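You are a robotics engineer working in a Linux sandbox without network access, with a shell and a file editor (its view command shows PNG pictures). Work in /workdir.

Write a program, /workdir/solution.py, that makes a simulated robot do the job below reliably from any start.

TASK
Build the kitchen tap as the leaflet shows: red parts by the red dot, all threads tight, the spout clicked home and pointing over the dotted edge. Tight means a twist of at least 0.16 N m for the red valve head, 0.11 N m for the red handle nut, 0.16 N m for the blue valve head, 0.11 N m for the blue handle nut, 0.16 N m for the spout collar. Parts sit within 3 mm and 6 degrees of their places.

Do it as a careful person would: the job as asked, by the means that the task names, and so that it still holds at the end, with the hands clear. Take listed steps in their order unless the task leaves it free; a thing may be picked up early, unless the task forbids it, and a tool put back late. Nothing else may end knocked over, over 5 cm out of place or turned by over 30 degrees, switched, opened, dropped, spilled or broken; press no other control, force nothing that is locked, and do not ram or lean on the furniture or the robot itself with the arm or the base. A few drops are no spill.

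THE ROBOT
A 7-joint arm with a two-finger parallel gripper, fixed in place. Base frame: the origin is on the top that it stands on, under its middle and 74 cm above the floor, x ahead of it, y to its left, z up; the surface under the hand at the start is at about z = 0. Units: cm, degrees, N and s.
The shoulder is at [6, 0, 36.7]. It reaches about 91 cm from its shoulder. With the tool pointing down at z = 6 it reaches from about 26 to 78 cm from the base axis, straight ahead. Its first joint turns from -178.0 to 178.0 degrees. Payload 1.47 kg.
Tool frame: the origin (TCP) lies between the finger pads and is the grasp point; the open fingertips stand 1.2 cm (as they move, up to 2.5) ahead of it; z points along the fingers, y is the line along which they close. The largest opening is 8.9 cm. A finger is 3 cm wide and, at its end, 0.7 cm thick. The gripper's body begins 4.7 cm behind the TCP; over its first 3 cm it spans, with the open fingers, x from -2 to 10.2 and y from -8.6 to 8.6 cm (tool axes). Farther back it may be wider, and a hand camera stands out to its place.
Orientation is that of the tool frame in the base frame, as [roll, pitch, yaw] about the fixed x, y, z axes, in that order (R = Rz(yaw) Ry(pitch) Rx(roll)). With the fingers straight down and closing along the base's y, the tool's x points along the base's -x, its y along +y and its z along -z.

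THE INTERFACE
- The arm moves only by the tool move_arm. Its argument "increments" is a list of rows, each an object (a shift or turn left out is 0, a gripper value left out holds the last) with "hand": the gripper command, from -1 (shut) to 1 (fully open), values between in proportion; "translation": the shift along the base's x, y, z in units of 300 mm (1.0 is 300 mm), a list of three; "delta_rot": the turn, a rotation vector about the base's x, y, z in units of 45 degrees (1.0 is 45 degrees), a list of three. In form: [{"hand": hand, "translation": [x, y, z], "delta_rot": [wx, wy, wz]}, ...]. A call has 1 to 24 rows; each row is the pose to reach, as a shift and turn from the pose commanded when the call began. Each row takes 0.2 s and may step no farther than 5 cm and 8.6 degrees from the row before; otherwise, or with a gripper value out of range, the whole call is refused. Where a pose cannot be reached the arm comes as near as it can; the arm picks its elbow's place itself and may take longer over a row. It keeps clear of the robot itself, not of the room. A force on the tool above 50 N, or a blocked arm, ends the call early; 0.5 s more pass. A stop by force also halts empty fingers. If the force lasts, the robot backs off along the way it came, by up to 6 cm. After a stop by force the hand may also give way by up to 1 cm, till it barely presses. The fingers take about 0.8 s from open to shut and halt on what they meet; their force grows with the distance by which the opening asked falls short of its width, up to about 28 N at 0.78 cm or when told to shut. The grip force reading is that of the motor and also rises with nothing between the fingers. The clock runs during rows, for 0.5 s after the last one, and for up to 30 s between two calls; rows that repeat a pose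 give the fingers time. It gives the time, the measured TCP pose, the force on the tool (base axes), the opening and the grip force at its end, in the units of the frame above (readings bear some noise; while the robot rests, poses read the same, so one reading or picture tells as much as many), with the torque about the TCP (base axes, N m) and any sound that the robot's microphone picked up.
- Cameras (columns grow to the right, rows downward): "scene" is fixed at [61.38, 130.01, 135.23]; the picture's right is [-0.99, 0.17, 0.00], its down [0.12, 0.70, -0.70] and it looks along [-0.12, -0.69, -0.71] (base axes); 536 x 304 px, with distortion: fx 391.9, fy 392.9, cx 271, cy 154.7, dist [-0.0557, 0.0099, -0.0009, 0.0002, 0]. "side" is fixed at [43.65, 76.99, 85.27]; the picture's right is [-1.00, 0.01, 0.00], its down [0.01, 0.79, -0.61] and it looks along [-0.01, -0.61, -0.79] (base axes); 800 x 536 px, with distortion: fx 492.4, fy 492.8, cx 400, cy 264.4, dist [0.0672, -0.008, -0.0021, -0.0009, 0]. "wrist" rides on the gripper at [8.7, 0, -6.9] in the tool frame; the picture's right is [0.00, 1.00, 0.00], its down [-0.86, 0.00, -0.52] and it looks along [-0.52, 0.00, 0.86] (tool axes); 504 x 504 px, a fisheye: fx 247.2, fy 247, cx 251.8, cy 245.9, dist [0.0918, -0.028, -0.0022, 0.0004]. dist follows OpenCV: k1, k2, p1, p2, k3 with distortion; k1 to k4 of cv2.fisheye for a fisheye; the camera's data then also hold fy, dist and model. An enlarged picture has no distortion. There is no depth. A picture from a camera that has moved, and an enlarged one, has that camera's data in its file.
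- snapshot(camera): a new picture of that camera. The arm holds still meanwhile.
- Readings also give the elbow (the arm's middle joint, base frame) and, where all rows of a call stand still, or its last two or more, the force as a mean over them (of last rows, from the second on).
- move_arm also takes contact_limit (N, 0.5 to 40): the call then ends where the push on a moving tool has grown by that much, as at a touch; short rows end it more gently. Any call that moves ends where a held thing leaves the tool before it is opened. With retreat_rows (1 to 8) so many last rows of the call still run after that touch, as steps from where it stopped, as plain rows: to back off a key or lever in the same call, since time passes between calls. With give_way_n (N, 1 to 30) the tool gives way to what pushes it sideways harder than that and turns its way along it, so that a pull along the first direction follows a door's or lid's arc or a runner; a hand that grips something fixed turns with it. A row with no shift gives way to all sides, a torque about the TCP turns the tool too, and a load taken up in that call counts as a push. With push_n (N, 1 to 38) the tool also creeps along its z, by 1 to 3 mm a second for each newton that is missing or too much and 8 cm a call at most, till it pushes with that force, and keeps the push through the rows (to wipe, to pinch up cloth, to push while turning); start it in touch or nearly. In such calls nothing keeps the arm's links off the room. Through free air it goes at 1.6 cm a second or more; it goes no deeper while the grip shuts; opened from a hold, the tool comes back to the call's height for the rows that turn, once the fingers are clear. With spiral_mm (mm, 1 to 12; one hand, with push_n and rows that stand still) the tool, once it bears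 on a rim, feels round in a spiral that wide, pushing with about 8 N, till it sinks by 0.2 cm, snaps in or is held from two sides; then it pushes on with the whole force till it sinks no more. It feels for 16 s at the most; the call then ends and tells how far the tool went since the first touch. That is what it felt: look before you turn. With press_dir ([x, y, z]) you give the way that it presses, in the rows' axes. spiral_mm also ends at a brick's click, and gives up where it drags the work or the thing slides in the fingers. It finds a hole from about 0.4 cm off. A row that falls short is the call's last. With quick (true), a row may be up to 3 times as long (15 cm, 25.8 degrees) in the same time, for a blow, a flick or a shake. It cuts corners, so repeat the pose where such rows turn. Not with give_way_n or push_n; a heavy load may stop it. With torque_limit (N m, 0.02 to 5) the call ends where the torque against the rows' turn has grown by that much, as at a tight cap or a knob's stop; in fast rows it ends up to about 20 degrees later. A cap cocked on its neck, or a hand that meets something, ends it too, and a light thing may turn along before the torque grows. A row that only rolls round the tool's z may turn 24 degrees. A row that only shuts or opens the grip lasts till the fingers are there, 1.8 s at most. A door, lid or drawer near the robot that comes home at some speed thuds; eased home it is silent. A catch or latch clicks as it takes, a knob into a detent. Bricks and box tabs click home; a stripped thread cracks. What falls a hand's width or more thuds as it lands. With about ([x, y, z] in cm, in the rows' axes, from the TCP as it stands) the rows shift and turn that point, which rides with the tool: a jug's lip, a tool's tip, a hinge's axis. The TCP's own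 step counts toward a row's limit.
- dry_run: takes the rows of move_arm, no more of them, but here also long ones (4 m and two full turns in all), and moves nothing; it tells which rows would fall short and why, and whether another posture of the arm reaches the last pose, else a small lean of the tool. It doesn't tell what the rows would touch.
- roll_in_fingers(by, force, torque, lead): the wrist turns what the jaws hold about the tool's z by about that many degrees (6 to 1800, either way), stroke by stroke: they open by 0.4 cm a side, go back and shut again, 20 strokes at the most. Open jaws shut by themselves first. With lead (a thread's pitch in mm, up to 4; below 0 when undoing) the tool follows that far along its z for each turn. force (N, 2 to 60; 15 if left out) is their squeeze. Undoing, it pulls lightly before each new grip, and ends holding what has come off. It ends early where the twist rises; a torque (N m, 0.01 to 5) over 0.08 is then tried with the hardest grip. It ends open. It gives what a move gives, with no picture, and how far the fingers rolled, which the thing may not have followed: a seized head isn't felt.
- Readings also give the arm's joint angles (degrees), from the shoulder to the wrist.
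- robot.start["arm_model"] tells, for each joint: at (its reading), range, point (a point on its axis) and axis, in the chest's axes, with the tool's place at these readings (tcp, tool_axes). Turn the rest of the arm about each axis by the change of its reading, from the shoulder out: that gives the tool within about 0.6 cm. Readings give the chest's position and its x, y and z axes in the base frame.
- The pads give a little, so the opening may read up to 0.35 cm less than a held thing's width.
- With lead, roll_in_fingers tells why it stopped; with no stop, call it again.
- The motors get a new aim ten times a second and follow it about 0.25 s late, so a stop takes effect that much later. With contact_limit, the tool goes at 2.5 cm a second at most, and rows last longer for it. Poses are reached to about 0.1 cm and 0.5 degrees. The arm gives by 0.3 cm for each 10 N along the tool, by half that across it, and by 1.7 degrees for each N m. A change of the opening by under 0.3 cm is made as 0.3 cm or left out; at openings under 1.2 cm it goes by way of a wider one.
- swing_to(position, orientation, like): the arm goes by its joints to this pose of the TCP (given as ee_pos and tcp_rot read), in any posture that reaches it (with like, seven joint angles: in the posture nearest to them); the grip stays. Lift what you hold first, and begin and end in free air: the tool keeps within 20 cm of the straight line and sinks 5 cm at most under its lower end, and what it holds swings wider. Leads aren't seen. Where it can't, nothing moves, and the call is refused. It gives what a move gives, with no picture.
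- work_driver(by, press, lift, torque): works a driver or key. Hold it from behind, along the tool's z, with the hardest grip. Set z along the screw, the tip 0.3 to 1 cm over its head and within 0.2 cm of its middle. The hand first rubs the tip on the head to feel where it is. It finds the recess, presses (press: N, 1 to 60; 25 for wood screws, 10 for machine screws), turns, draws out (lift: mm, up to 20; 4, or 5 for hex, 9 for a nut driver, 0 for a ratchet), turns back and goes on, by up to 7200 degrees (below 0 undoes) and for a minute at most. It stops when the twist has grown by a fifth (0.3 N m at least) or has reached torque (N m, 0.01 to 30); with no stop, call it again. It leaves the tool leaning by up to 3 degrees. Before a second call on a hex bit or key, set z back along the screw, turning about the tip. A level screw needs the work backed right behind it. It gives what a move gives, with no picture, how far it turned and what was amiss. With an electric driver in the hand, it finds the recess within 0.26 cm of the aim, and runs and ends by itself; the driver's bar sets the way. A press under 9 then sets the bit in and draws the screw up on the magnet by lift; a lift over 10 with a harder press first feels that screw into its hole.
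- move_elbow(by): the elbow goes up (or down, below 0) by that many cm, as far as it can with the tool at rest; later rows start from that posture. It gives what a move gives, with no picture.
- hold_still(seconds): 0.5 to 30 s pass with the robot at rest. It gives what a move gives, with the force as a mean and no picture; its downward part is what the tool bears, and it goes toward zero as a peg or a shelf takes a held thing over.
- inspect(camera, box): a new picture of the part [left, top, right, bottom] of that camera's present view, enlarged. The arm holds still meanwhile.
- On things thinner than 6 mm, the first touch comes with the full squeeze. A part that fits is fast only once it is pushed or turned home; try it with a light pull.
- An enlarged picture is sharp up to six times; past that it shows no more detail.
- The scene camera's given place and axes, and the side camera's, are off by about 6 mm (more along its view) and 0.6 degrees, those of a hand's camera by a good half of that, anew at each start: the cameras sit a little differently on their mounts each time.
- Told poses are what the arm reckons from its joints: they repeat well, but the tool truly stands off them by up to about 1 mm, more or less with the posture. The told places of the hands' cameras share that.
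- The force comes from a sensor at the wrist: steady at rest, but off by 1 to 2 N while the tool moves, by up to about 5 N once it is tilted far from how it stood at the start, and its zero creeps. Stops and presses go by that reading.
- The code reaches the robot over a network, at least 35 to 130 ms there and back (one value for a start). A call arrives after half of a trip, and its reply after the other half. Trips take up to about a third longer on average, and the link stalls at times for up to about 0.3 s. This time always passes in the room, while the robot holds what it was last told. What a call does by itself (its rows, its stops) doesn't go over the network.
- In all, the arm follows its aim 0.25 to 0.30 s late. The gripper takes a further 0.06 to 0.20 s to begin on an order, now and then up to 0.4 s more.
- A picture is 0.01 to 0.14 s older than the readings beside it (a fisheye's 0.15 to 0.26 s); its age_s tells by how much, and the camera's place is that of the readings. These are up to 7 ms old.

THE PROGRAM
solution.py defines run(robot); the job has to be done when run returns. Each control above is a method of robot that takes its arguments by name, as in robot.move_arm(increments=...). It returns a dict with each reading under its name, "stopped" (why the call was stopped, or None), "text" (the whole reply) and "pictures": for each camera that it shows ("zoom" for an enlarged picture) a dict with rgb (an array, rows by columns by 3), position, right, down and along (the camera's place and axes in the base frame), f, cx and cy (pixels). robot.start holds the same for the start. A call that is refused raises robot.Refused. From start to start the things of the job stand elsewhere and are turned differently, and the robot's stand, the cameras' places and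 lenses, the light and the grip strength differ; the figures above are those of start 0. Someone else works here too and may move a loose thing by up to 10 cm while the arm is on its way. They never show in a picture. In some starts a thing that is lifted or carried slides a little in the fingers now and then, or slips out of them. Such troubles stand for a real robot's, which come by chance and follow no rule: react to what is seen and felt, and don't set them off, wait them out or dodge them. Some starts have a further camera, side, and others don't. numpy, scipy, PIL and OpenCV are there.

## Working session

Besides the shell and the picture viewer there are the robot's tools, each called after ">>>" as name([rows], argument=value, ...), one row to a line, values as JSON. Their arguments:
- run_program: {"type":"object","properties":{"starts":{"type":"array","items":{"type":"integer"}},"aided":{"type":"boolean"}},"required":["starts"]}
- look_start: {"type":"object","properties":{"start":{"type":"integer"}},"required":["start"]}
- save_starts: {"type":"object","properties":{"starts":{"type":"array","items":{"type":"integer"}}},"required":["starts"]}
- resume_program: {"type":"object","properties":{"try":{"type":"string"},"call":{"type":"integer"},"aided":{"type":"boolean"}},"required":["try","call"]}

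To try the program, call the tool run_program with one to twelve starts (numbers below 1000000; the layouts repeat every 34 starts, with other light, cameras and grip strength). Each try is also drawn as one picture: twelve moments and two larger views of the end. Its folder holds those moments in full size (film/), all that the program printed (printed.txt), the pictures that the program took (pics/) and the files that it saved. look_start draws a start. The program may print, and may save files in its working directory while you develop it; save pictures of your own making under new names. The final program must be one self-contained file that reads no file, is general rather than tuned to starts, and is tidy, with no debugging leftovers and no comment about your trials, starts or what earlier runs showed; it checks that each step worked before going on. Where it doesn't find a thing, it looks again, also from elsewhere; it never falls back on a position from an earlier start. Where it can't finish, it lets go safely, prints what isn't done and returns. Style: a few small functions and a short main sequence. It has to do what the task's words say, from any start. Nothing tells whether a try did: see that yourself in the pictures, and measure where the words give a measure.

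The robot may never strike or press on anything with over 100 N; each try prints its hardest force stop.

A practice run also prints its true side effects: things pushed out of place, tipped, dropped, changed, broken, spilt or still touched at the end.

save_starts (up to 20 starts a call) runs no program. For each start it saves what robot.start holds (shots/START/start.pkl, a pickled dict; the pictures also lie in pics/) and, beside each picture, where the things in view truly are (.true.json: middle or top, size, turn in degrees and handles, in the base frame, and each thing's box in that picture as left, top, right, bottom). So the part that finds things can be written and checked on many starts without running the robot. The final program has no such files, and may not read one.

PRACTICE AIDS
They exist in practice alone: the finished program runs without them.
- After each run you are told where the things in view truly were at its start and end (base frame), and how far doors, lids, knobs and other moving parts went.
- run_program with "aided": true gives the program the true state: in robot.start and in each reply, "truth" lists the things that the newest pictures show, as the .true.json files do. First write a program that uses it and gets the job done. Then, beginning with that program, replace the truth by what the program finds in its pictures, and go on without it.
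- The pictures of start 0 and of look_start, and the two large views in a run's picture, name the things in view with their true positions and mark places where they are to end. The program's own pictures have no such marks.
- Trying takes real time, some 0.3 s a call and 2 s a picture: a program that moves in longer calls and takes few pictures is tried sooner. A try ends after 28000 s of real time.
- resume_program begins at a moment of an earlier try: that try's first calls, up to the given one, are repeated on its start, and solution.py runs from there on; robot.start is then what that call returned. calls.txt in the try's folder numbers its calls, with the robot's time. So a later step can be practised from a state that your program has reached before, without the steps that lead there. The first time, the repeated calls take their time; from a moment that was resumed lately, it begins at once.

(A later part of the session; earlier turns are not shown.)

```bash
cd /workdir; cat src/p6* src/p7*
```

```text
# ---------------------------------------------------------------- looking round

STATIONS = np.array([(-52, 6, 0), (-40, 21, 0), (-36, -5, 0), (-19, 3, 0), (0, 0, 0), (19, 3, 0), (36, -5, 0),
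                     (38, 24, 0), (52, 6, 0)])


def measure_tap(arm, tap):
    """Fits the tap, and how the camera truly sits on the hand, to close pictures from many sides."""
    decks, sockets, bench = [], [], Bench(tap)
    arm.rise(*polar(tap)[:2], 0, STAND)
    for over, twist, lean, distance in ((MIDDLE, 0, 0, 25), (BLUE_SIDE, -85, 15, 24), (RED_SIDE, -60, -10, 14),
                                        (MIDDLE, 0, -10, 13), (BLUE_SIDE, 60, -10, 14), (RED_SIDE, 85, 15, 24)):
        pose = turn(Z, polar(bench.socket(over))[1] + twist) @ turn(Y, lean) @ DOWN
        eye = place_of(bench.socket(over)) + Z * MOUTH - pose[:3, :3] @ [-0.35, 0, 0.94] * distance
        pose = shift(eye - place_of(pose @ arm.camera)) @ pose
        way = arm.way_to(pose, bench.obstacles())
        if way is not None:
            arm.travel(pose, bench.obstacles(), way)
            arm.settle()
            decks.append(arm.look(place_of(tap) + Z * DECK, 15))
            tops = [place_of(bench.socket(side)) + Z * SHOULDER for side in SIDES]
            sockets += [arm.look(top, 4.5) for top in tops if angle_between(top - eye, axis_of(pose @ arm.camera)) < 55]
    if len(decks) < 4:
        raise Trouble("the tap cannot be seen from all sides")
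    tap, _ = fit(SHAPES["deck"], tap, decks, (1, 0.7, 0.4, 0.2, 0.15), ON_TABLE, True)
    for view in sockets:
        view.pose = view.told @ inverse(decks[0].told) @ decks[0].pose
    tap, score = fit(SHAPES["sockets"], tap, sockets, (0.2, 0.15, 0.1, 0.06, 0.04, 0.04), ON_TABLE, True)
    say('tap', place_of(tap), heading(tap[:3, 0]), score, len(decks), len(sockets), 'mount', place_of(inverse(sockets[0].told) @ sockets[0].pose), turn_between(np.eye(4), inverse(sockets[0].told) @ sockets[0].pose))  #D
    import pickle; pickle.dump([[dict(pose=v.told, f=v.f, centre=v.centre, pixel=v.pixel, jpg=cv2.imencode('.png', v.rgb)[1], clear=np.packbits(v.clear)) for v in vs] for vs in (decks, sockets)] + [tap], open('cal.pkl', 'wb'))  #D
    return tap, inverse(sockets[0].told) @ sockets[0].pose, score


def find_tap(arm):
    for reach, bearing in itertools.product((38, 55, 30), (0, 35, -35, 70, -70, 110, -110)):
        try:
            arm.rise(reach, bearing, 0, STAND)
            tap, score = tap_in(arm.look(place_of(arm.pose) * FLAT, 26))
            say('tap seen', score)  #D
            if score > 0.28:
                tap, mount, score = measure_tap(arm, tap)
                if score > 0.35:
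                    arm.mount = mount
                    return tap
        except Trouble as trouble:
            print("Looking on for the tap:", trouble)
    raise Trouble("the tap's body is nowhere to be seen")


def overview(arm, bench, targets):
    """Pictures of the targets (place and radius) from a row of viewpoints, which differ from one time to the next."""
    along, across, twist = ((0, 3, 0), (8, 14, 25), (-8, -4, -25))[bench.surveys % 3]
    bench.surveys += 1
    stations = carry(bench.tap, STATIONS + [along, across, 0])
    stations = stations[np.argsort(heading(stations - FOOT) * -np.sign(polar(arm.pose)[1] or 1))]
    views = []
    for station in stations:
        arm.rise(norm(station - FOOT) + 2, heading(station - FOOT), twist, bench.obstacles())
        views += [arm.look(place, radius) for place, radius in targets if arm.sees(arm.pose, place, 50)]
    return views


def survey(arm, bench):
    """Looks over the whole table and lists the loose parts anew."""
    tiles = [(place, 18) for place in carry(bench.tap, grid([-40, -14, 14, 40], [-4, 22], [0]))]
    sides = [(place, 21) for place in carry(bench.tap, grid([-32, 32, 0][:2 + ("spout" in bench.strays)], [5], [10]))]
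    arm.set_opening(WIDEST)
    for _ in range(3):
        views = overview(arm, bench, tiles + ([] if bench.named("spout") else sides))
        keep_views(views, bench)  #D
        if (bench.boards or bench.add_fixtures(views)) and (bench.named("spout") or bench.add_spout(views)):
            return bench.list_parts(views)
    raise Trouble("the boards, the leaflet and the spout are not all to be seen")


def viewpoints(arm, target, distance, slant, obstacles):
    """Handy poses with a free view of the target from about this distance and slant, the best first."""
    reach, bearing = polar(shift(target))[:2]
    rows = grid(reach + np.arange(-20, 13, 4), bearing + np.degrees(np.arange(-12, 13, 4) / max(reach, 25)),
                target[2] + distance + np.array([-9, -5, 0, 6]), [0], [-15, 0, 15], [-80, -40, 0, 40, 80])
    poses = from_polar(rows[rows[:, 0] > 10])
    rays = place_of(poses @ arm.camera) - target
    cost = effort(poses) + ((norm(rays) - distance) / 4) ** 2 + ((angle_between(rays, Z) - slant) / 15) ** 2
    cost += abs(polar(poses)[:, 5]) / 60
    order = np.argsort(np.where(arm.sees(poses, target, 35), cost, np.inf))[:500]
    poses, rays = poses[order[cost[order] < 30]], rays[order[cost[order] < 30]]
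    sight = distances(obstacles, target + unit(rays)[:, None] * np.arange(4, 26)[:, None]).min(1) > 1.2
    clear = (gaps(obstacles, poses, hand_balls(WIDEST)).min(1) > 1.5) & arm.sees(poses, target, 35)
    return [*poses[clear & sight], *poses[clear & ~sight]]


def close_views(arm, bench, thing, count=2):
    """Pictures of a thing from different sides; the spout's bow must show in them."""
    target, radius = place_of(thing.pose), 5.5
    if thing.name == "spout":
        target, radius = carry(thing.pose, np.array([[4, 0, -2 if thing.stands else -4]]))[0], 12
    if arm.is_wound():
        arm.rise(*polar(shift(target))[:2], 0, bench.obstacles())
    arm.set_opening(WIDEST)
    views, tried = [], []
    for pose in viewpoints(arm, target, 14 + radius, (20, 28, 38)[bench.surveys % 3], bench.obstacles(thing)):
        ray = place_of(pose @ arm.camera) - target
        if len(views) == count or len(tried) > 12:
            break
        if (gaps(thing.obstacles(), pose, hand_balls(WIDEST)).min() > 1.5
                and (thing.name != "spout" or abs(unit(ray) @ thing.pose[:3, 1]) > 0.33)
                and all(angle_between(ray, view.eye - target) > 35 for view in views)
                and all(norm(place_of(pose - other)) > 5 for other in tried)):
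            tried.append(pose)
            way = arm.way_to(pose, bench.obstacles())
            if way is not None:
                arm.travel(pose, bench.obstacles(), way)
                views.append(arm.look(target, radius))
    if len(views) < 2:
        arm.rise(*polar(shift(target))[:2], 0, bench.obstacles())
        raise Trouble(f"the {thing.name} cannot be seen from close by")
    return views


def bed(bench, thing, views):
    """Takes a nearly upright part to stand flat on its floor, if the pictures bear that out."""
    shape, pose = SHAPES[thing.name], aligned(thing.pose, Z)
    pose[2, 3] = bench.floor_heights(place_of(pose)[None])[0] - shape.foot
    if thing.name != "spout" and tilt_of(thing.pose) < 30 and abs(pose[2, 3] - thing.pose[2, 3]) < 0.7:
        pose, score = fit(shape, pose, views, (0.15, 0.08, 0.05), (1, 1, 0.02, 0.001, 0.001, 10))
        say('  bedded', tilt_of(thing.pose), place_of(pose - thing.pose), thing.score, score)  #D
        thing.pose = pose if score > 0.75 * thing.score or pose[2, 3] > thing.pose[2, 3] else thing.pose


def confirms(seen, thing):
    """Whether what is seen is much what was clearly seen there before."""
    return (seen.name == thing.name and thing.score > 0.3 and norm(place_of(seen.pose - thing.pose)) < 0.8
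            and angle_between(axis_of(seen.pose), axis_of(thing.pose)) < 10)


def examine(arm, bench, thing):
    """Looks closely at where a thing is thought to be, and notes what is there. Gives the pictures."""
    thing.failures += 1
    views = close_views(arm, bench, thing)
    if thing.name == "spout":
        found = [spout_at(place_of(thing.pose), 1.5, views) if thing.stands else spout_near(bench, thing.pose, views, 0.6)]
    else:
        found = bench.recognise(place_of(thing.pose), views)
    best = max(found, key=evidence, default=None)
    say('  examined', thing.name, local(bench.tap, place_of(thing.pose)), [(t.name, round(t.score, 2), int(tilt_of(t.pose)), round(norm(place_of(t.pose - thing.pose)), 2)) for t in found])  #D
    keep(views, best or thing)  #D
    bench.doubtful = [guess for guess in bench.doubtful if norm(place_of(guess.pose - thing.pose)) > 2]
    if best is None or best.score < (0.32 if lies_on_tap(best) else 0.15 if confirms(best, thing) else 0.25):
        bench.loose.remove(thing)
    else:
        thing.name, thing.pose, thing.score = best.name, best.pose, best.score
        bed(bench, thing, views)
        bench.note(thing)
    return views


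def candidates(bench, name):
    """What may be a part of this name: what is listed as one, above all on the tap, then a few doubtful guesses."""
    yield from sorted(bench.named(name), key=lambda thing: (thing.failures - 3 * lies_on_tap(thing), -thing.score))
    for _ in range(3):
        for guess in [guess for guess in bench.doubtful if guess.name == name][:1]:
            bench.loose += [guess] if guess not in bench.loose else []
            yield guess


def find(arm, bench, name):
    """A loose part of this name, with close pictures of it. Looks over the table again if need be."""
    for attempt in range(5):
        if attempt:
            print(f"Looking for the {name} again")
            bench.strays |= {name} if attempt > 1 else set()
            survey(arm, bench)
        for thing in candidates(bench, name):
            views = examine(arm, bench, thing) if thing in bench.loose else None
            if thing in bench.named(name):
                return thing, views
    raise Lost(f"the {name} is nowhere to be seen")


# ---------------------------------------------------------------- choosing a hold

PLAY = 1.2  # by how much the fingers open wider than what they take


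@dataclasses.dataclass
class Plan:
    hold: np.ndarray  # the tool in the part's frame
    goal: np.ndarray  # where the part is taken to
    onto_tap: bool
    way: np.ndarray = None  # the hand's way to the part


def holds_of(bench, thing):
    """The ways to hold a part, as deep as its floor allows: poses of the tool in its frame, their leans and costs."""
    spins = {"handle": range(45, 360, 90), "spout": (-105, -90, -75, 75, 90, 105)}.get(thing.name, range(0, 360, 15))
    leans = [0, *np.outer([-1, 1], [7, 14, 18, *range(22, 140 if tilt_of(thing.pose) < 120 else 180, 8)]).ravel()]
    ways = itertools.product((1, 0.5), (-1.15, -0.9, -0.5, 0, 0.5), spins, leans)
    rows = np.array([(height, depth, share, offset * np.sign(lean), spin, lean, number)
                     for share, offset, spin, lean in ways if lean or not offset
                     for number, (height, depth) in enumerate(thing.kind.grips)])
    height, depth, share, offset, spin, lean, cost = rows.T
    holds = on_axis(thing.name, height) @ turn(Z, spin) @ turn(Y, lean) @ DOWN
    holds = holds @ shift(np.outer(offset, X) + np.outer(depth * share - fingertip(thing.kind.width), Z))
    pads = np.outer([-1, 1], thing.kind.width / 2 + np.array([0, 0.7 + PLAY / 2])).ravel()
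    tips = carry(thing.pose @ holds, grid(np.linspace(-1.5, 1.5, 25), pads, [fingertip(thing.kind.width)])).reshape(-1, 3)
    sunk = np.maximum(bench.floor_heights(tips) + 0.03 - tips[:, 2], 0).reshape(len(holds), -1).max(1)
    back = sunk / np.maximum(-axis_of(thing.pose @ holds)[:, 2], 0.1)
    share = share - back / depth
    cost = np.where(share > 0.25, cost + (1 - share) ** 2 * 8 + offset ** 2 / 3, np.inf)
    return holds @ shift(np.outer(-back, Z)), lean, cost


def holds_by_bow():
    """The upright spout is held nearly over its weight, with the camera looking down along its stem."""
    leans = np.arange(0, 43, 7)
    holds = shift(place_of(spout_bend(60))) @ turn(Z, 180) @ turn(Y, leans) @ DOWN
    return backed(holds, fingertip(KINDS["spout"].width) - 1.5), leans, ((leans - 35) / 12) ** 2


def crowding(obstacles, poses, opening):
    """How little room the hand has at each pose; infinite where it would touch something."""
    balls = hand_balls(opening)
    room = gaps(obstacles, poses, balls)
    wanted = np.where(balls[:, 3] > 0.1, 0.7, 0.05)
    return np.where(room.min(1) > 0, (np.maximum(1 - room / wanted, 0) ** 2).max(1) * 2, np.inf)


def grasps(bench, thing):
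    """The holds that are in reach and have room where the thing lies: hold, lean and cost."""
    holds, leans, costs = holds_by_bow() if thing.name == "spout" and thing.stands else holds_of(bench, thing)
    poses = thing.pose @ holds
    costs = costs + effort(poses) + (leans / 60) ** 2
    order = np.argsort(costs)[:min(np.isfinite(costs).sum(), 2500)]
    others, everything = ([obstacle for obstacle in obstacles if distances([obstacle], place_of(thing.pose)[None], 45) < 45]
                          for obstacles in (bench.obstacles(thing), bench.obstacles()))
    for obstacles, distance, play in ((others, 0, 0), (everything, 0, PLAY), (everything, 2, PLAY), (everything, 5, PLAY)):
        costs[order] += crowding(obstacles, backed(poses[order], distance), thing.kind.width + play) / 2
        order = order[np.isfinite(costs[order])]
    return [(holds[k], leans[k], costs[k]) for k in order[np.argsort(costs[order])]]


def seats(bench, thing, side):
    """The poses in which a part may sit on the tap. A fallen spout is first stood there, pointing any way."""
    spins = {"spout": [0] if thing.stands else range(-120, 121, 15), "handle": range(0, 360, 90)}
    return bench.seat(thing.name, side) @ turn(Z, spins.get(thing.name, range(0, 360, 15)))


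def free_spots(bench, thing):
    """Places to set a part down where the hand can come straight from above, their room and their costs.

    Only the part that is due next may stand on the deck, and a place that was tried counts as worse.
    """
    kind, spots = thing.kind, [carry(board, grid(*[np.arange(-9, 10, 3)] * 2, [0])) for board in bench.boards]
    if thing.name == LEAFLET[len(bench.fitted)][0]:
        spots.append(carry(bench.tap, grid([-4.5, 4.5], [4.2], [DECK])))
    spots, (height, depth) = np.vstack(spots), kind.grips[0]
    room = distances(bench.rails + bench.fixtures + obstacles_of(t for t in bench.loose + bench.fitted if t is not thing),
                     spots + Z * 0.5, 9) - kind.bulk[0][0]
    hands = shift(spots + Z * (max(height - depth, 0.1) + fingertip(kind.width)))[:, None] @ turn(Z, np.arange(0, 360, 30)) @ DOWN
    hands = hands.reshape(-1, 4, 4)
    costs = 3 * effort(hands) + sum(crowding(bench.obstacles(thing), backed(hands, back), kind.width + PLAY) for back in (0, 5))
    costs = costs.reshape(len(spots), -1).min(1) + np.maximum(4 - room, 0)
    costs += (norm(spots - place_of(thing.pose)) + norm(spots - place_of(bench.tap))) / 30
    costs += sum(2 * (norm((spots - place)[:, :2]) < 2) for name, place in bench.put_down if name == thing.name)
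    best = [k for k in np.argsort(costs) if room[k] > 1 and costs[k] < 14][:20]
    return spots[best], room[best], costs[best]


def stands(bench, thing):
    """Poses in which to set a part down on a board or the deck, with their costs.

    It rights itself from a tilt. Failing that it is laid where the hand can lean over it next time.
    """
    spots, room, costs = free_spots(bench, thing)
    radius, foot = thing.kind.bulk[0][0], SHAPES[thing.name].foot
    number, bearing = grid(range(len(spots)), np.arange(0, 360, 15)).astype(int).T
    frames, toppling = shift(spots[number]) @ turn(Z, bearing), np.degrees(np.arctan(-radius / foot))
    lying = frames @ shift(Z * radius) @ turn(Y, -90)
    again = [lying @ turn(Y, 46) @ DOWN @ turn(Z, twist) @ shift(-Z * 1.5) for twist in (0, 180)]
    again = np.min([effort(pose) + crowding(bench.obstacles(thing), backed(pose, 1.5), 2 * radius + PLAY) for pose in again], 0)
    laying = 14 + again + np.where(room[number] + radius + foot > 1, 0, np.inf)
    ways = [(toppling * k / 4, 0, k * k) for k in range(4)] + [(90, 0, laying), (90, 0.6, laying + 3), (105, 0.3, laying + 3)]
    ways += [(0, 0.6, 2)] if toppling > 50 else []
    return (np.vstack([frames @ shift(Z * (rise_of(thing.name, tilt) + drop)) @ turn(Y, -tilt) for tilt, drop, _ in ways]),
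            np.hstack([costs[number] + cost for _, _, cost in ways]))


def lays(bench, thing):
    """Poses in which to lay the spout on a board, so that the hand can lean over its stem, with their costs."""
    spots = np.vstack([carry(board, grid(*[np.arange(-6, 7, 3)] * 2, [1.05])) for board in bench.boards])
    number, bearing, face = grid(range(len(spots)), np.arange(0, 360, 30), [-90, 90]).astype(int).T
    poses = shift(spots[number]) @ turn(Z, bearing) @ turn(X, face) @ shift([-3, 0, 3])
    again = backed(poses @ shift(-Z * 2) @ turn(Z, face) @ turn(Y, 42) @ DOWN, 3.5)
    room = gaps(bench.rails + bench.fixtures, poses, Thing("spout", np.eye(4)).hull()).min(1)
    return poses, np.where(room > 0.5, 3 * effort(again) + crowding(bench.obstacles(thing), again, 3), np.inf)


def best_goals(bench, thing, hold, poses, costs):
    """Of these goals for the part, the few best for this hold, with their costs."""
    costs, width = costs + effort(poses @ hold), thing.kind.width
    order = np.nonzero(np.isfinite(costs))[0]
    costs[order] += crowding(bench.floors, poses[order] @ hold, width) / 4
    order = np.argsort(costs)[:min(np.isfinite(costs).sum(), 100)]
    obstacles = bench.obstacles(thing)
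    for distance, play in ((0, 0), (0, PLAY), (4, PLAY)):
        costs[order] += crowding(obstacles, backed(poses[order] @ hold, distance), width + play) / 2
        order = order[np.isfinite(costs[order])]
    return [(costs[k], poses[k]) for k in order[np.argsort(costs[order])][:3]]


def plans_onto_tap(bench, thing, options, side):
    """A part goes straight onto the tap only if it stands upright, and a threaded one only if it is held upright.

    A fallen spout has to be held by its stem, so that the camera sees its foot.
    """
    kind = thing.kind
    if thing.name != "spout":
        options = [grasp for grasp in options if thing.stands and abs(grasp[1]) <= (0 if kind.twist else 25)]
    elif not thing.stands:
        options = [(hold, lean, cost) for hold, lean, cost in options if 25 < lean < 63 and place_of(hold)[2] < 0.5]
    lift = shift(Z * (kind.caught - kind.seat) * 0.5)
    goals = seats(bench, thing, side)
    for hold, lean, cost in options[:60]:
        for further, goal in best_goals(bench, thing, hold, lift @ goals, np.zeros(len(goals))):
            yield cost + 2 * further + abs(lean) / 10, Plan(hold, inverse(lift) @ goal, True)


def plans_to_stand(bench, thing, options):
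    goals, known = lays(bench, thing) if thing.name == "spout" else stands(bench, thing), {}
    for hold, _, cost in options:
        own = turn(Z, 0 if thing.name == "spout" else -heading(hold[:3, 0] / 1000 - axis_of(hold)))
        key = tuple((own @ hold).round(1).ravel())
        if key not in known and len(known) < 400 and sum(map(bool, known.values())) < 40:
            known[key] = best_goals(bench, thing, own @ hold, *goals)
        for further, goal in known.get(key, ()):
            yield cost + further, Plan(hold, goal @ own, False)


def lifted(thing, pose):
    """The tool's pose once the thing has come free of where it was."""
    return shift(axis_of(thing.pose) * 5 if thing.name == "spout" and thing.stands else Z) @ pose


def above(kind):
    """From how high over its seat a part is lowered."""
    return shift(Z * (kind.entry + 1.2 - kind.seat))


def rehearse(arm, bench, thing, plan):
    """Makes a dry run of the way to the part and the way on to its goal; tells how many of the two can be gone."""
    pick, put, there = thing.pose @ plan.hold, plan.goal @ plan.hold, []
    if not arm.held:
        approach = line(backed(pick, 5), pick)
        ways = free_ways(arm.aim, backed(pick, 5), bench.obstacles(), arm.balls())
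        plan.way = next((way for way in ways if arm.can_follow([*way, *approach])), None)
        if plan.way is None:
            return 0
        there = [*plan.way, *approach]
    start, end = lifted(thing, pick), (above(thing.kind) if plan.onto_tap else shift(Z * 1.5)) @ put
    balls = np.vstack([hand_balls(thing.kind.width), Thing(thing.name, inverse(plan.hold)).hull()])
    return 1 + any(arm.can_follow([*there, start, *way, put]) for way in free_ways(start, end, bench.obstacles(thing), balls))


def first_feasible(arm, bench, thing, plans):
    """The cheapest plan that a dry run bears out."""
    failed = []
    for _, plan in sorted(plans, key=lambda option: option[0]):
        stops = np.array([thing.pose @ plan.hold, plan.goal @ plan.hold])
        if len(failed) < 20 and all(norm(turn_between(stops[:len(other)], other)).max() > 10 for other in failed):
            legs = rehearse(arm, bench, thing, plan)
            if legs == 2:
                return plan
            failed.append(stops[:legs + 1])
    return None


def plan_for(arm, bench, thing, side=None):
    """How to take a part onto the tap, or else to where it can be taken anew; None if there is no room for that."""
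    arm.set_opening(thing.kind.width + PLAY)
    options = grasps(bench, thing)
    for attempt in range(2 if options else 0):
        if attempt:
            arm.rise(*polar(thing.pose)[:2], 0, bench.obstacles())
        plan = first_feasible(arm, bench, thing, plans_onto_tap(bench, thing, options, side)) if side in SIDES else None
        if plan is None and not (thing.name == "spout" and thing.stands):
            plan = first_feasible(arm, bench, thing, plans_to_stand(bench, thing, options))
        if plan:
            return plan
    return None
```

```bash
cd /workdir; cat src/p8*
```

```text
# ---------------------------------------------------------------- handling a part

PECKS = np.vstack([np.zeros(3), *(turn(Z, np.arange(count) * 720 / count)[:, :3, 0] * radius
                                  for radius, count in ((0.11, 5), (0.19, 9), (0.28, 13)))])


def foot_of(thing):
    return place_of(thing.pose) + axis_of(thing.pose) * SHAPES[thing.name].foot


def held_foot(arm):
    return carry(arm.pose, foot_of(arm.held)[None])[0]


def take(arm, bench, thing, views, plan):
    """Has a last look at the thing, and grips it."""
    shape = SHAPES[thing.name]
    arm.travel(backed(thing.pose @ plan.hold, 5), bench.obstacles(), plan.way)
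    last = arm.look(place_of(thing.pose), 4)
    before = thing.pose  #D
    fits = [fit(shape, thing.pose, some, (0.2, 0.15, 0.08, 0.05), (0.3, 0.3, 0.02, 0.2, 0.2, 2))[0]
            for some in ([*views, last, last], [last])]
    together, alone = (agreement(last, shape, pose) for pose in fits)
    thing.pose = fits[int(alone > 1.15 * together + 0.04 and thing.name != "spout")]
    say('  last look', place_of(thing.pose), 'moved', place_of(thing.pose - before), together, alone, 'hold', place_of(plan.hold), 'tool', polar(thing.pose @ plan.hold), plan.onto_tap)  #D
    keep([last], thing, 'last')  #D
    if thing.name != "spout" and max(together, alone) < 0.12:
        raise Trouble(f"the {thing.name} is no longer where it was")
    grip(arm, thing, plan)
    bench.loose.remove(thing)
    arm.go(lifted(thing, arm.aim), 0.5)


def grip(arm, thing, plan):
    """Feels its way in and shuts. For a thin gasket the fingers go on till they touch what it lies on."""
    kind, goal = thing.kind, thing.pose @ plan.hold
    deepest = backed(goal, -0.2 * (thing.name == "gasket"))
    if arm.feel_to(deepest):
        arm.trim(deepest)
    elif place_of(inverse(arm.pose) @ goal)[2] > 0.35:
        raise Trouble(f"the fingers met something on their way to the {thing.name}")
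    else:
        say('  touched short by', place_of(inverse(arm.pose) @ goal), arm.force)  #D
        arm.go(shift(Z * 0.05) @ arm.aim)
    in_tool = inverse(arm.pose) @ thing.pose
    arm.set_opening(kind.pinch)
    say('  gripped', arm.opening, arm.reply['grasp_force'], 'off', place_of(in_tool - inverse(plan.hold)), 'F', arm.force)  #D
    if not (arm.is_holding() and 0.7 * kind.width - 0.2 < arm.opening < kind.width + 0.4 + 0.3 * (thing.name == "spout")):
        raise Trouble(f"the fingers did not close on the {thing.name}")
    arm.held = Thing(thing.name, shift(Y * (inverse(plan.hold) - in_tool)[1, 3]) @ in_tool)


def look_at_held(arm):
    """Measures how the part sits between the fingers, where it may have slid or swung."""
    held, shape = arm.held, SHAPES[arm.held.name]
    if not arm.is_holding():
        raise Trouble(f"the {held.name} has slipped out")
    if held.name == "spout" and tilt_of(arm.pose @ held.pose) > 60:
        return
    view = arm.look(held_foot(arm), 6) if held.name == "spout" else arm.look(place_of(arm.pose @ held.pose), 4)
    view.pose = inverse(arm.pose) @ view.pose
    if held.name == "spout":
        pose, score = spout_in_hand(view, held.pose)
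        say('  spout in hand', foot_of(Thing('spout', pose)) - foot_of(held), score)  #D
        held.pose = pose if score > 0.26 else held.pose
        keep([view], held, 'held')  #D
        if score <= 0.26:
            raise Trouble("the spout's foot is not to be seen")
        return
    pose, score = fit(shape, held.pose, [view], (0.12, 0.08, 0.05), (0.03, 0.02, 0.1, 0.3, 1, 0.3))
    swings = np.array([turned(held.pose, Y * angle) for angle in range(-30, 31, 3)])
    slides = grid(np.arange(-0.6, 0.61, 0.1), [0], np.arange(-1, 1.51, 0.1))
    slid, slid_score = max((fit(shape, guess, [view], (0.12, 0.08, 0.05), (0.5, 0.02, 0.5, 0.5, 5, 0.5))
                            for guess, _ in search(shape, swings, slides, [view])), key=lambda result: result[1])
    say('  in hand', *[(place_of(p - held.pose), turn_between(held.pose, p).round(), round(s, 2)) for p, s in ((pose, score), (slid, slid_score))], 'SLID' * int(slid_score > 1.15 * score + 0.04))  #D
    held.pose, held.score = (slid, slid_score) if slid_score > 1.15 * score + 0.04 else (pose, score)
    keep([view], held, 'held')  #D


def bring(arm, bench, pose):
    """Carries the held part to this pose."""
    arm.travel(pose @ inverse(arm.held.pose), bench.obstacles())
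    look_at_held(arm)
    arm.go(pose @ inverse(arm.held.pose), 1)
    arm.trim(pose @ inverse(arm.held.pose))


def let_go(arm, width):
    arm.set_opening(width + PLAY)
    arm.held = None
    arm.go(backed(arm.aim, 6.5), 1.5)


def set_down(arm, bench, plan):
    name, kind = arm.held.name, arm.held.kind
    bring(arm, bench, shift(Z * 1.5) @ plan.goal)
    arm.feel_to(shift(-Z * 2.5) @ arm.aim)
    pose = arm.pose @ arm.held.pose
    say('  set down', place_of(pose - plan.goal), 'at', local(bench.tap, place_of(pose)), tilt_of(pose))  #D
    let_go(arm, kind.width)
    bench.loose.append(Thing(name, pose if tilt_of(pose) > 60 else aligned(pose, Z)))
    bench.put_down.append((name, place_of(pose)))


def stand_spout(arm, bench, pose, kind):
    """Leaves the spout standing loosely in its block or its socket."""
    insert(arm, bench, pose, kind)
    let_go(arm, kind.width)
    bench.loose.append(Thing("spout", pose))


def put_aside(arm, bench):
    """Sets down what the hand holds, wherever there is room; held by its bow, the spout goes back into its block."""
    if arm.held.name == "spout" and abs(arm.held.pose[1, 1]) > 0.9:
        return stand_spout(arm, bench, bench.holder, SPOUT_IN_BLOCK)
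    for attempt in range(3):
        if attempt:
            arm.rise(HANDY + 7, polar(bench.boards[attempt - 1])[1], 0, bench.obstacles())
        thing = Thing(arm.held.name, arm.pose @ arm.held.pose)
        plan = first_feasible(arm, bench, thing, plans_to_stand(bench, thing, [(inverse(arm.held.pose), 0, 0)]))
        if plan:
            return set_down(arm, bench, plan)
    raise Lost(f"there is no room to set the {thing.name} down")


# ---------------------------------------------------------------- fitting a part to the tap

def lower(arm, point, target, force=8):
    """Takes a point of the tool down to the target in short steps, giving way to the side where it is pushed.

    Gives the height at which the point arrives, or at which it presses with the force.
    """
    rest = arm.force
    for _ in range(80):
        push, error = arm.force - rest, target - carry(arm.pose, point[None])[0]
        say('     ', error, push) if norm(push) > 2 else 0  #D
        if push[2] > 0.75 * force or error[2] > -0.03 or (arm.held and not arm.is_holding()):
            break
        aside = np.clip(error, -0.1, 0.1) * 0.7 if norm(push[:2]) < 1.2 else push * 0.015
        arm.follow([shift(aside * FLAT + Z * max(error[2], -0.03 * min(force - push[2], 8))) @ arm.aim])
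    return target[2] - error[2]


def sighted(arm, bench, goal):
    """The goal, shifted to where the camera sees the bare socket from the pose that the arm is in."""
    view = arm.look(place_of(goal), 4)
    tap, score = fit(SHAPES["sockets"], bench.tap, [view], (0.15, 0.1, 0.06, 0.04), (0.2, 0.2, *[0.001] * 4))
    say('  socket seen', place_of(tap - bench.tap), score)  #D
    keep([view], Thing('sockets', tap, score), 'socket')  #D
    return shift(place_of(tap - bench.tap)) @ goal if score > 0.3 else goal


def insert(arm, bench, goal, kind):
    """Lowers the held part onto its socket, feeling round for the way where it is stopped. Gives its height.

    A gasket has too little play to be fitted once it has slid. It may swing where it is stopped, and so may
    the spout, for which that touch also tells how far it has slid along its stem.
    """
    name, gripped = arm.held.name, arm.held.pose
    bring(arm, bench, above(kind) @ goal)
    if name == "gasket":
        if norm(place_of(arm.held.pose - gripped)) > 0.25:
            raise Trouble("the gasket has slid in the fingers")
        goal = sighted(arm, bench, goal)
    seat = foot_of(Thing(name, goal))
    for peck in PECKS[:10] if name == "gasket" else PECKS:
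        arm.go(shift((seat + peck - held_foot(arm)) * FLAT) @ arm.aim)
        height = lower(arm, foot_of(arm.held), seat + peck - Z * 0.05)
        say('  peck', peck[:2], 'height', height, 'off', (held_foot(arm) - seat)[:2], 'F', arm.force)  #D
        if height < kind.caught or not arm.is_holding():
            return height
        arm.go(shift(Z * 0.6) @ arm.aim)
        if name == "spout" and height > kind.entry + 0.15:
            arm.held.pose = arm.held.pose @ shift(Z * (kind.entry - height))
        if name in ("gasket", "spout") and height > kind.entry - 0.7:
            bring(arm, bench, above(kind) @ goal)
    arm.go(shift(Z * (kind.entry + 1.2 - held_foot(arm)[2])) @ arm.aim, 0.5)
    raise Trouble(f"the {name} does not go on")


def over_socket(arm, socket, height):
    """The tool pointing down over the socket, turned as it is now."""
    pose = aligned(arm.aim, -Z)
    pose[:3, 3] = place_of(socket) + Z * height
    return pose


def feel_height(arm, socket, name, at_most):
    """The height of the part on the socket, by a touch on its top; a part that sits high is pressed down."""
    kind = KINDS[name]
    opening, top = kind.probe
    reach = top + fingertip(opening)
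    start = over_socket(arm, socket, at_most + reach + 0.8)
    arm.go(shift(Z * max(0, start[2, 3] - arm.aim[2, 3])) @ arm.aim)
    arm.go(over_socket(arm, socket, max(start[2, 3], arm.aim[2, 3])))
    arm.set_opening(opening)
    arm.go(start)
    arm.trim(start)
    arm.feel_to(over_socket(arm, socket, kind.seat + reach - 0.8))
    height = arm.pose[2, 3] - reach
    say('  felt', name, height, 'off', (place_of(arm.pose) - place_of(socket))[:2], 'open', arm.opening)  #D
    if height > kind.seat + 0.15 and not kind.twist:
        height = lower(arm, np.zeros(3), place_of(socket) + Z * (kind.seat + reach - 0.1), 12) - reach
        say('  pressed', height)  #D
    arm.go(shift(Z * (at_most + 1.5 - height)) @ arm.aim)
    return height


def screw_down(arm, socket, name):
    """Turns a part that rests on its thread till it is tight; tells whether it became so."""
    kind = KINDS[name]
    arm.set_opening(kind.width + 0.8)
    arm.held = None
    centred = over_socket(arm, socket, arm.pose[2, 3])
    arm.go(centred)
    arm.trim(centred)
    for _ in range(3):
        arm.note(arm.robot.roll_in_fingers(by=1080, torque=kind.twist, lead=kind.lead))
        arm.aim, arm.asked = arm.pose, arm.opening
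        say('  rolled', arm.pose[2, 3] - centred[2, 3], arm.opening, arm.force, arm.reply['joint angles'][2::4], extra(arm.reply))  #D
        if arm.reply["stopped"]:
            break
    tight = "rose to the torque" in (arm.reply["stopped"] or "")
    let_go(arm, kind.width)
    arm.unwind()
    return tight


def push_spout_home(arm):
    """Pushes the spout till it clicks; tells whether it then withstands a light pull."""
    for _ in range(30):
        arm.follow([shift(-Z * 0.2) @ arm.aim])
        say('  push', held_foot(arm), arm.force, extra(arm.reply)) if arm.force[2] > 12 else 0  #D
        if "heard" in arm.reply["text"] or arm.force[2] > 36:
            break
    pressed = arm.pose[2, 3]
    while arm.force[2] > -5 and arm.pose[2, 3] < pressed + 0.4 and arm.aim[2, 3] < pressed + 1:
        arm.follow([shift(Z * 0.15 + arm.force * FLAT * 0.01) @ arm.aim])
    say('  pulled', arm.pose[2, 3] - pressed, arm.force)  #D
    return arm.pose[2, 3] < pressed + 0.4


def fit_spout(arm, bench, plan):
    for _ in range(3):
        insert(arm, bench, plan.goal, KINDS["spout"])
        if not arm.is_holding():
            break
        if push_spout_home(arm):
            return let_go(arm, KINDS["spout"].width)
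        print("The spout is not home yet")
        arm.go(shift(Z * (KINDS["spout"].entry + 1.2 - held_foot(arm)[2])) @ arm.aim, 0.5)
    raise Trouble("the spout does not go home")


def put_on(arm, bench, plan, socket):
    """Puts the held part on its socket and lets go. Gives how high it may sit, and whether all went as it should."""
    name, kind = arm.held.name, arm.held.kind
    try:
        height = insert(arm, bench, plan.goal, kind)
    except Trouble:
        if arm.is_holding() or norm(place_of(arm.pose - socket)[:2]) > 4:
            raise
        print(f"The {name} has slipped out over its socket")
        height = kind.entry
    guided = arm.is_holding()
    if kind.twist and guided:
        return height, screw_down(arm, socket, name)
    let_go(arm, kind.width)
    return height, guided


def check_fallen(arm, bench, name, seat):
    """Makes sure by a close look that a part which fell onto its socket lies as it should."""
    thing = Thing(name, seat)
    bench.loose.append(thing)
    examine(arm, bench, thing)
    if thing not in bench.named(name):
        survey(arm, bench)
        raise Trouble(f"the {name} has come off the tap")
    if tilt_of(thing.pose) > 8 or norm(place_of(thing.pose - seat)) > 0.35:
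        raise Trouble(f"the {name} sits askew")
    bench.loose.remove(thing)


def fit_held(arm, bench, plan, side):
    """Fits the held part to its socket, and takes it anew as long as it is felt to sit too high."""
    name, kind, socket = arm.held.name, arm.held.kind, bench.socket(side)
    for _ in range(3):
        height, well = put_on(arm, bench, plan, socket)
        height = feel_height(arm, socket, name, height)
        level = kind.seat - 0.25 < height < kind.seat + 0.3
        if level and well:
            return
        bench.strays.add(name)
        if height <= kind.seat - 0.25:
            survey(arm, bench)
            raise Trouble(f"the {name} has come off the tap")
        if name == "gasket" or (level and not kind.twist):
            return check_fallen(arm, bench, name, plan.goal)
        print(f"The {name} is not home yet")
        thing = Thing(name, shift(Z * (height - kind.seat)) @ plan.goal)
        bench.loose.append(thing)
        arm.set_opening(kind.width + PLAY)
        arm.go(backed(thing.pose @ plan.hold, 6.5))
        grip(arm, thing, plan)
        bench.loose.remove(thing)
        arm.go(shift(Z * max(kind.entry + 1.2 - height, 0)) @ arm.aim, 0.5, contact_limit=10)
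    raise Trouble(f"the {name} does not go home")


def free_hand(arm, bench):
    """Empties the hand and takes it clear, after a step that failed."""
    if arm.held and arm.is_holding():
        return put_aside(arm, bench)
    slipped, arm.held = arm.held, None
    arm.set_opening(min(arm.opening + PLAY, WIDEST))
    if arm.pose[2, 3] < 20:
        arm.go(backed(arm.aim, 5), 1.5)
    if slipped:
        print(f"The {slipped.name} has slipped out")
        bench.strays.add(slipped.name)
        survey(arm, bench)


def make_room(arm, bench, thing):
    """Has a close look at the nearest other part, and moves it away if that did not help before."""
    apart = {other: norm(place_of(other.pose - thing.pose)) for other in bench.loose if other.name != "spout"}
    near = [other for other in apart if other is not thing and apart[other] < 9]
    if not near:
        raise Trouble(f"the hand does not get at the {thing.name}")
    other = min(near, key=lambda other: apart[other] + other.failures)
    views = examine(arm, bench, other)
    plan = plan_for(arm, bench, other) if other in bench.loose and thing.failures > 1 else None
    if plan:
        take(arm, bench, other, views, plan)
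        set_down(arm, bench, plan)


def fit_part(arm, bench, name, side):
    """Finds a part, stands it up if need be, and fits it."""
    troubled = False
    for _ in range(16):
        try:
            if troubled:
                free_hand(arm, bench)
            troubled = False
            thing, views = find(arm, bench, name)
            plan = plan_for(arm, bench, thing, side)
            if plan is None:
                say('TROUBLE', 'no room')  #D
                make_room(arm, bench, thing)
                continue
            take(arm, bench, thing, views, plan)
            if not plan.onto_tap:
                set_down(arm, bench, plan)
            elif name != "spout":
                return fit_held(arm, bench, plan, side)
            elif thing.stands:
                return fit_spout(arm, bench, plan)
            else:
                stand_spout(arm, bench, plan.goal, thing.kind)
        except Lost:
            raise
        except (Trouble, arm.robot.Refused) as trouble:
            print("Trying again:", trouble)
            say('TROUBLE', trouble, arm.reply['joint angles'])  #D
            troubled = True
    raise Lost(f"the {name} could not be fitted")


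def aim_spout(arm, bench):
    """Looks where the fitted spout points, and swivels it by its bow till that is over the dotted edge."""
    spout, seat = bench.fitted[-1], bench.seat("spout", MIDDLE)
    for _ in range(4):
        views = close_views(arm, bench, spout)
        seen = spout_at(place_of(seat), 0.3, views)
        error = wrap(heading(seen.pose[:3, 0]) - heading(seat[:3, 0]))
        say('  spout points', error, place_of(seen.pose - seat), tilt_of(seen.pose), seen.score)  #D
        keep(views, seen)  #D
        if seen.score < 0.2:
            continue
        if abs(error) < 2.5:
            return
        spout.pose = seat @ turn(Z, error)
        holds = shift([5, 0, 6.7]) @ turn(Z, [0, 180]) @ DOWN
        hold = holds[effort(seat @ holds).argmin()]
        arm.set_opening(spout.kind.width + 2)
        arm.travel(backed(spout.pose @ hold, 5), bench.obstacles())
        if arm.feel_to(spout.pose @ hold):
            arm.set_opening(spout.kind.width + 0.1)
            arm.follow(seat @ turn(Z, np.linspace(error, 0, int(abs(error) / 2) + 2)) @ hold, contact_limit=15)
        let_go(arm, spout.kind.width)
    raise Lost("the spout is not seen to point over the dotted edge")


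# ---------------------------------------------------------------- the job

def withdraw(arm, bench):
    """Leaves the hand empty and high above the table."""
    try:
        if arm.held and arm.is_holding():
            put_aside(arm, bench)
    except (Trouble, arm.robot.Refused):
        arm.feel_to(shift(-Z * arm.pose[2, 3]) @ arm.aim)
    try:
        if arm.pose[2, 3] < 22:
            let_go(arm, arm.opening)
        arm.rise(HANDY, polar(arm.aim)[1], 0, bench.obstacles() if bench else STAND)
    except (Trouble, arm.robot.Refused) as trouble:
        print("The hand is not quite clear:", trouble)


def run(robot):
    import dev; dev.add_picture(robot)  #D
    arm, bench = Arm(robot), None
    bench = dev.resume(arm, globals())  #D
    try:
        if bench: return dev.go_on(arm, bench, globals())  #D
        bench = Bench(find_tap(arm))
        survey(arm, bench)
        return dev.go_on(arm, bench, globals())  #D
        for name, side in LEAFLET:
            fit_part(arm, bench, name, side)
            bench.fitted.append(Thing(name, bench.seat(name, side)))
        aim_spout(arm, bench)
        print("The tap is built.")
    except (Trouble, robot.Refused) as trouble:
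        left = [f"{name} {SIDES[side]}" for name, side in LEAFLET[len(bench.fitted) if bench else 0:]]
        print(f"Cannot finish: {trouble}. Not done: {', '.join(left) or 'pointing the spout'}.")
    withdraw(arm, bench)
```

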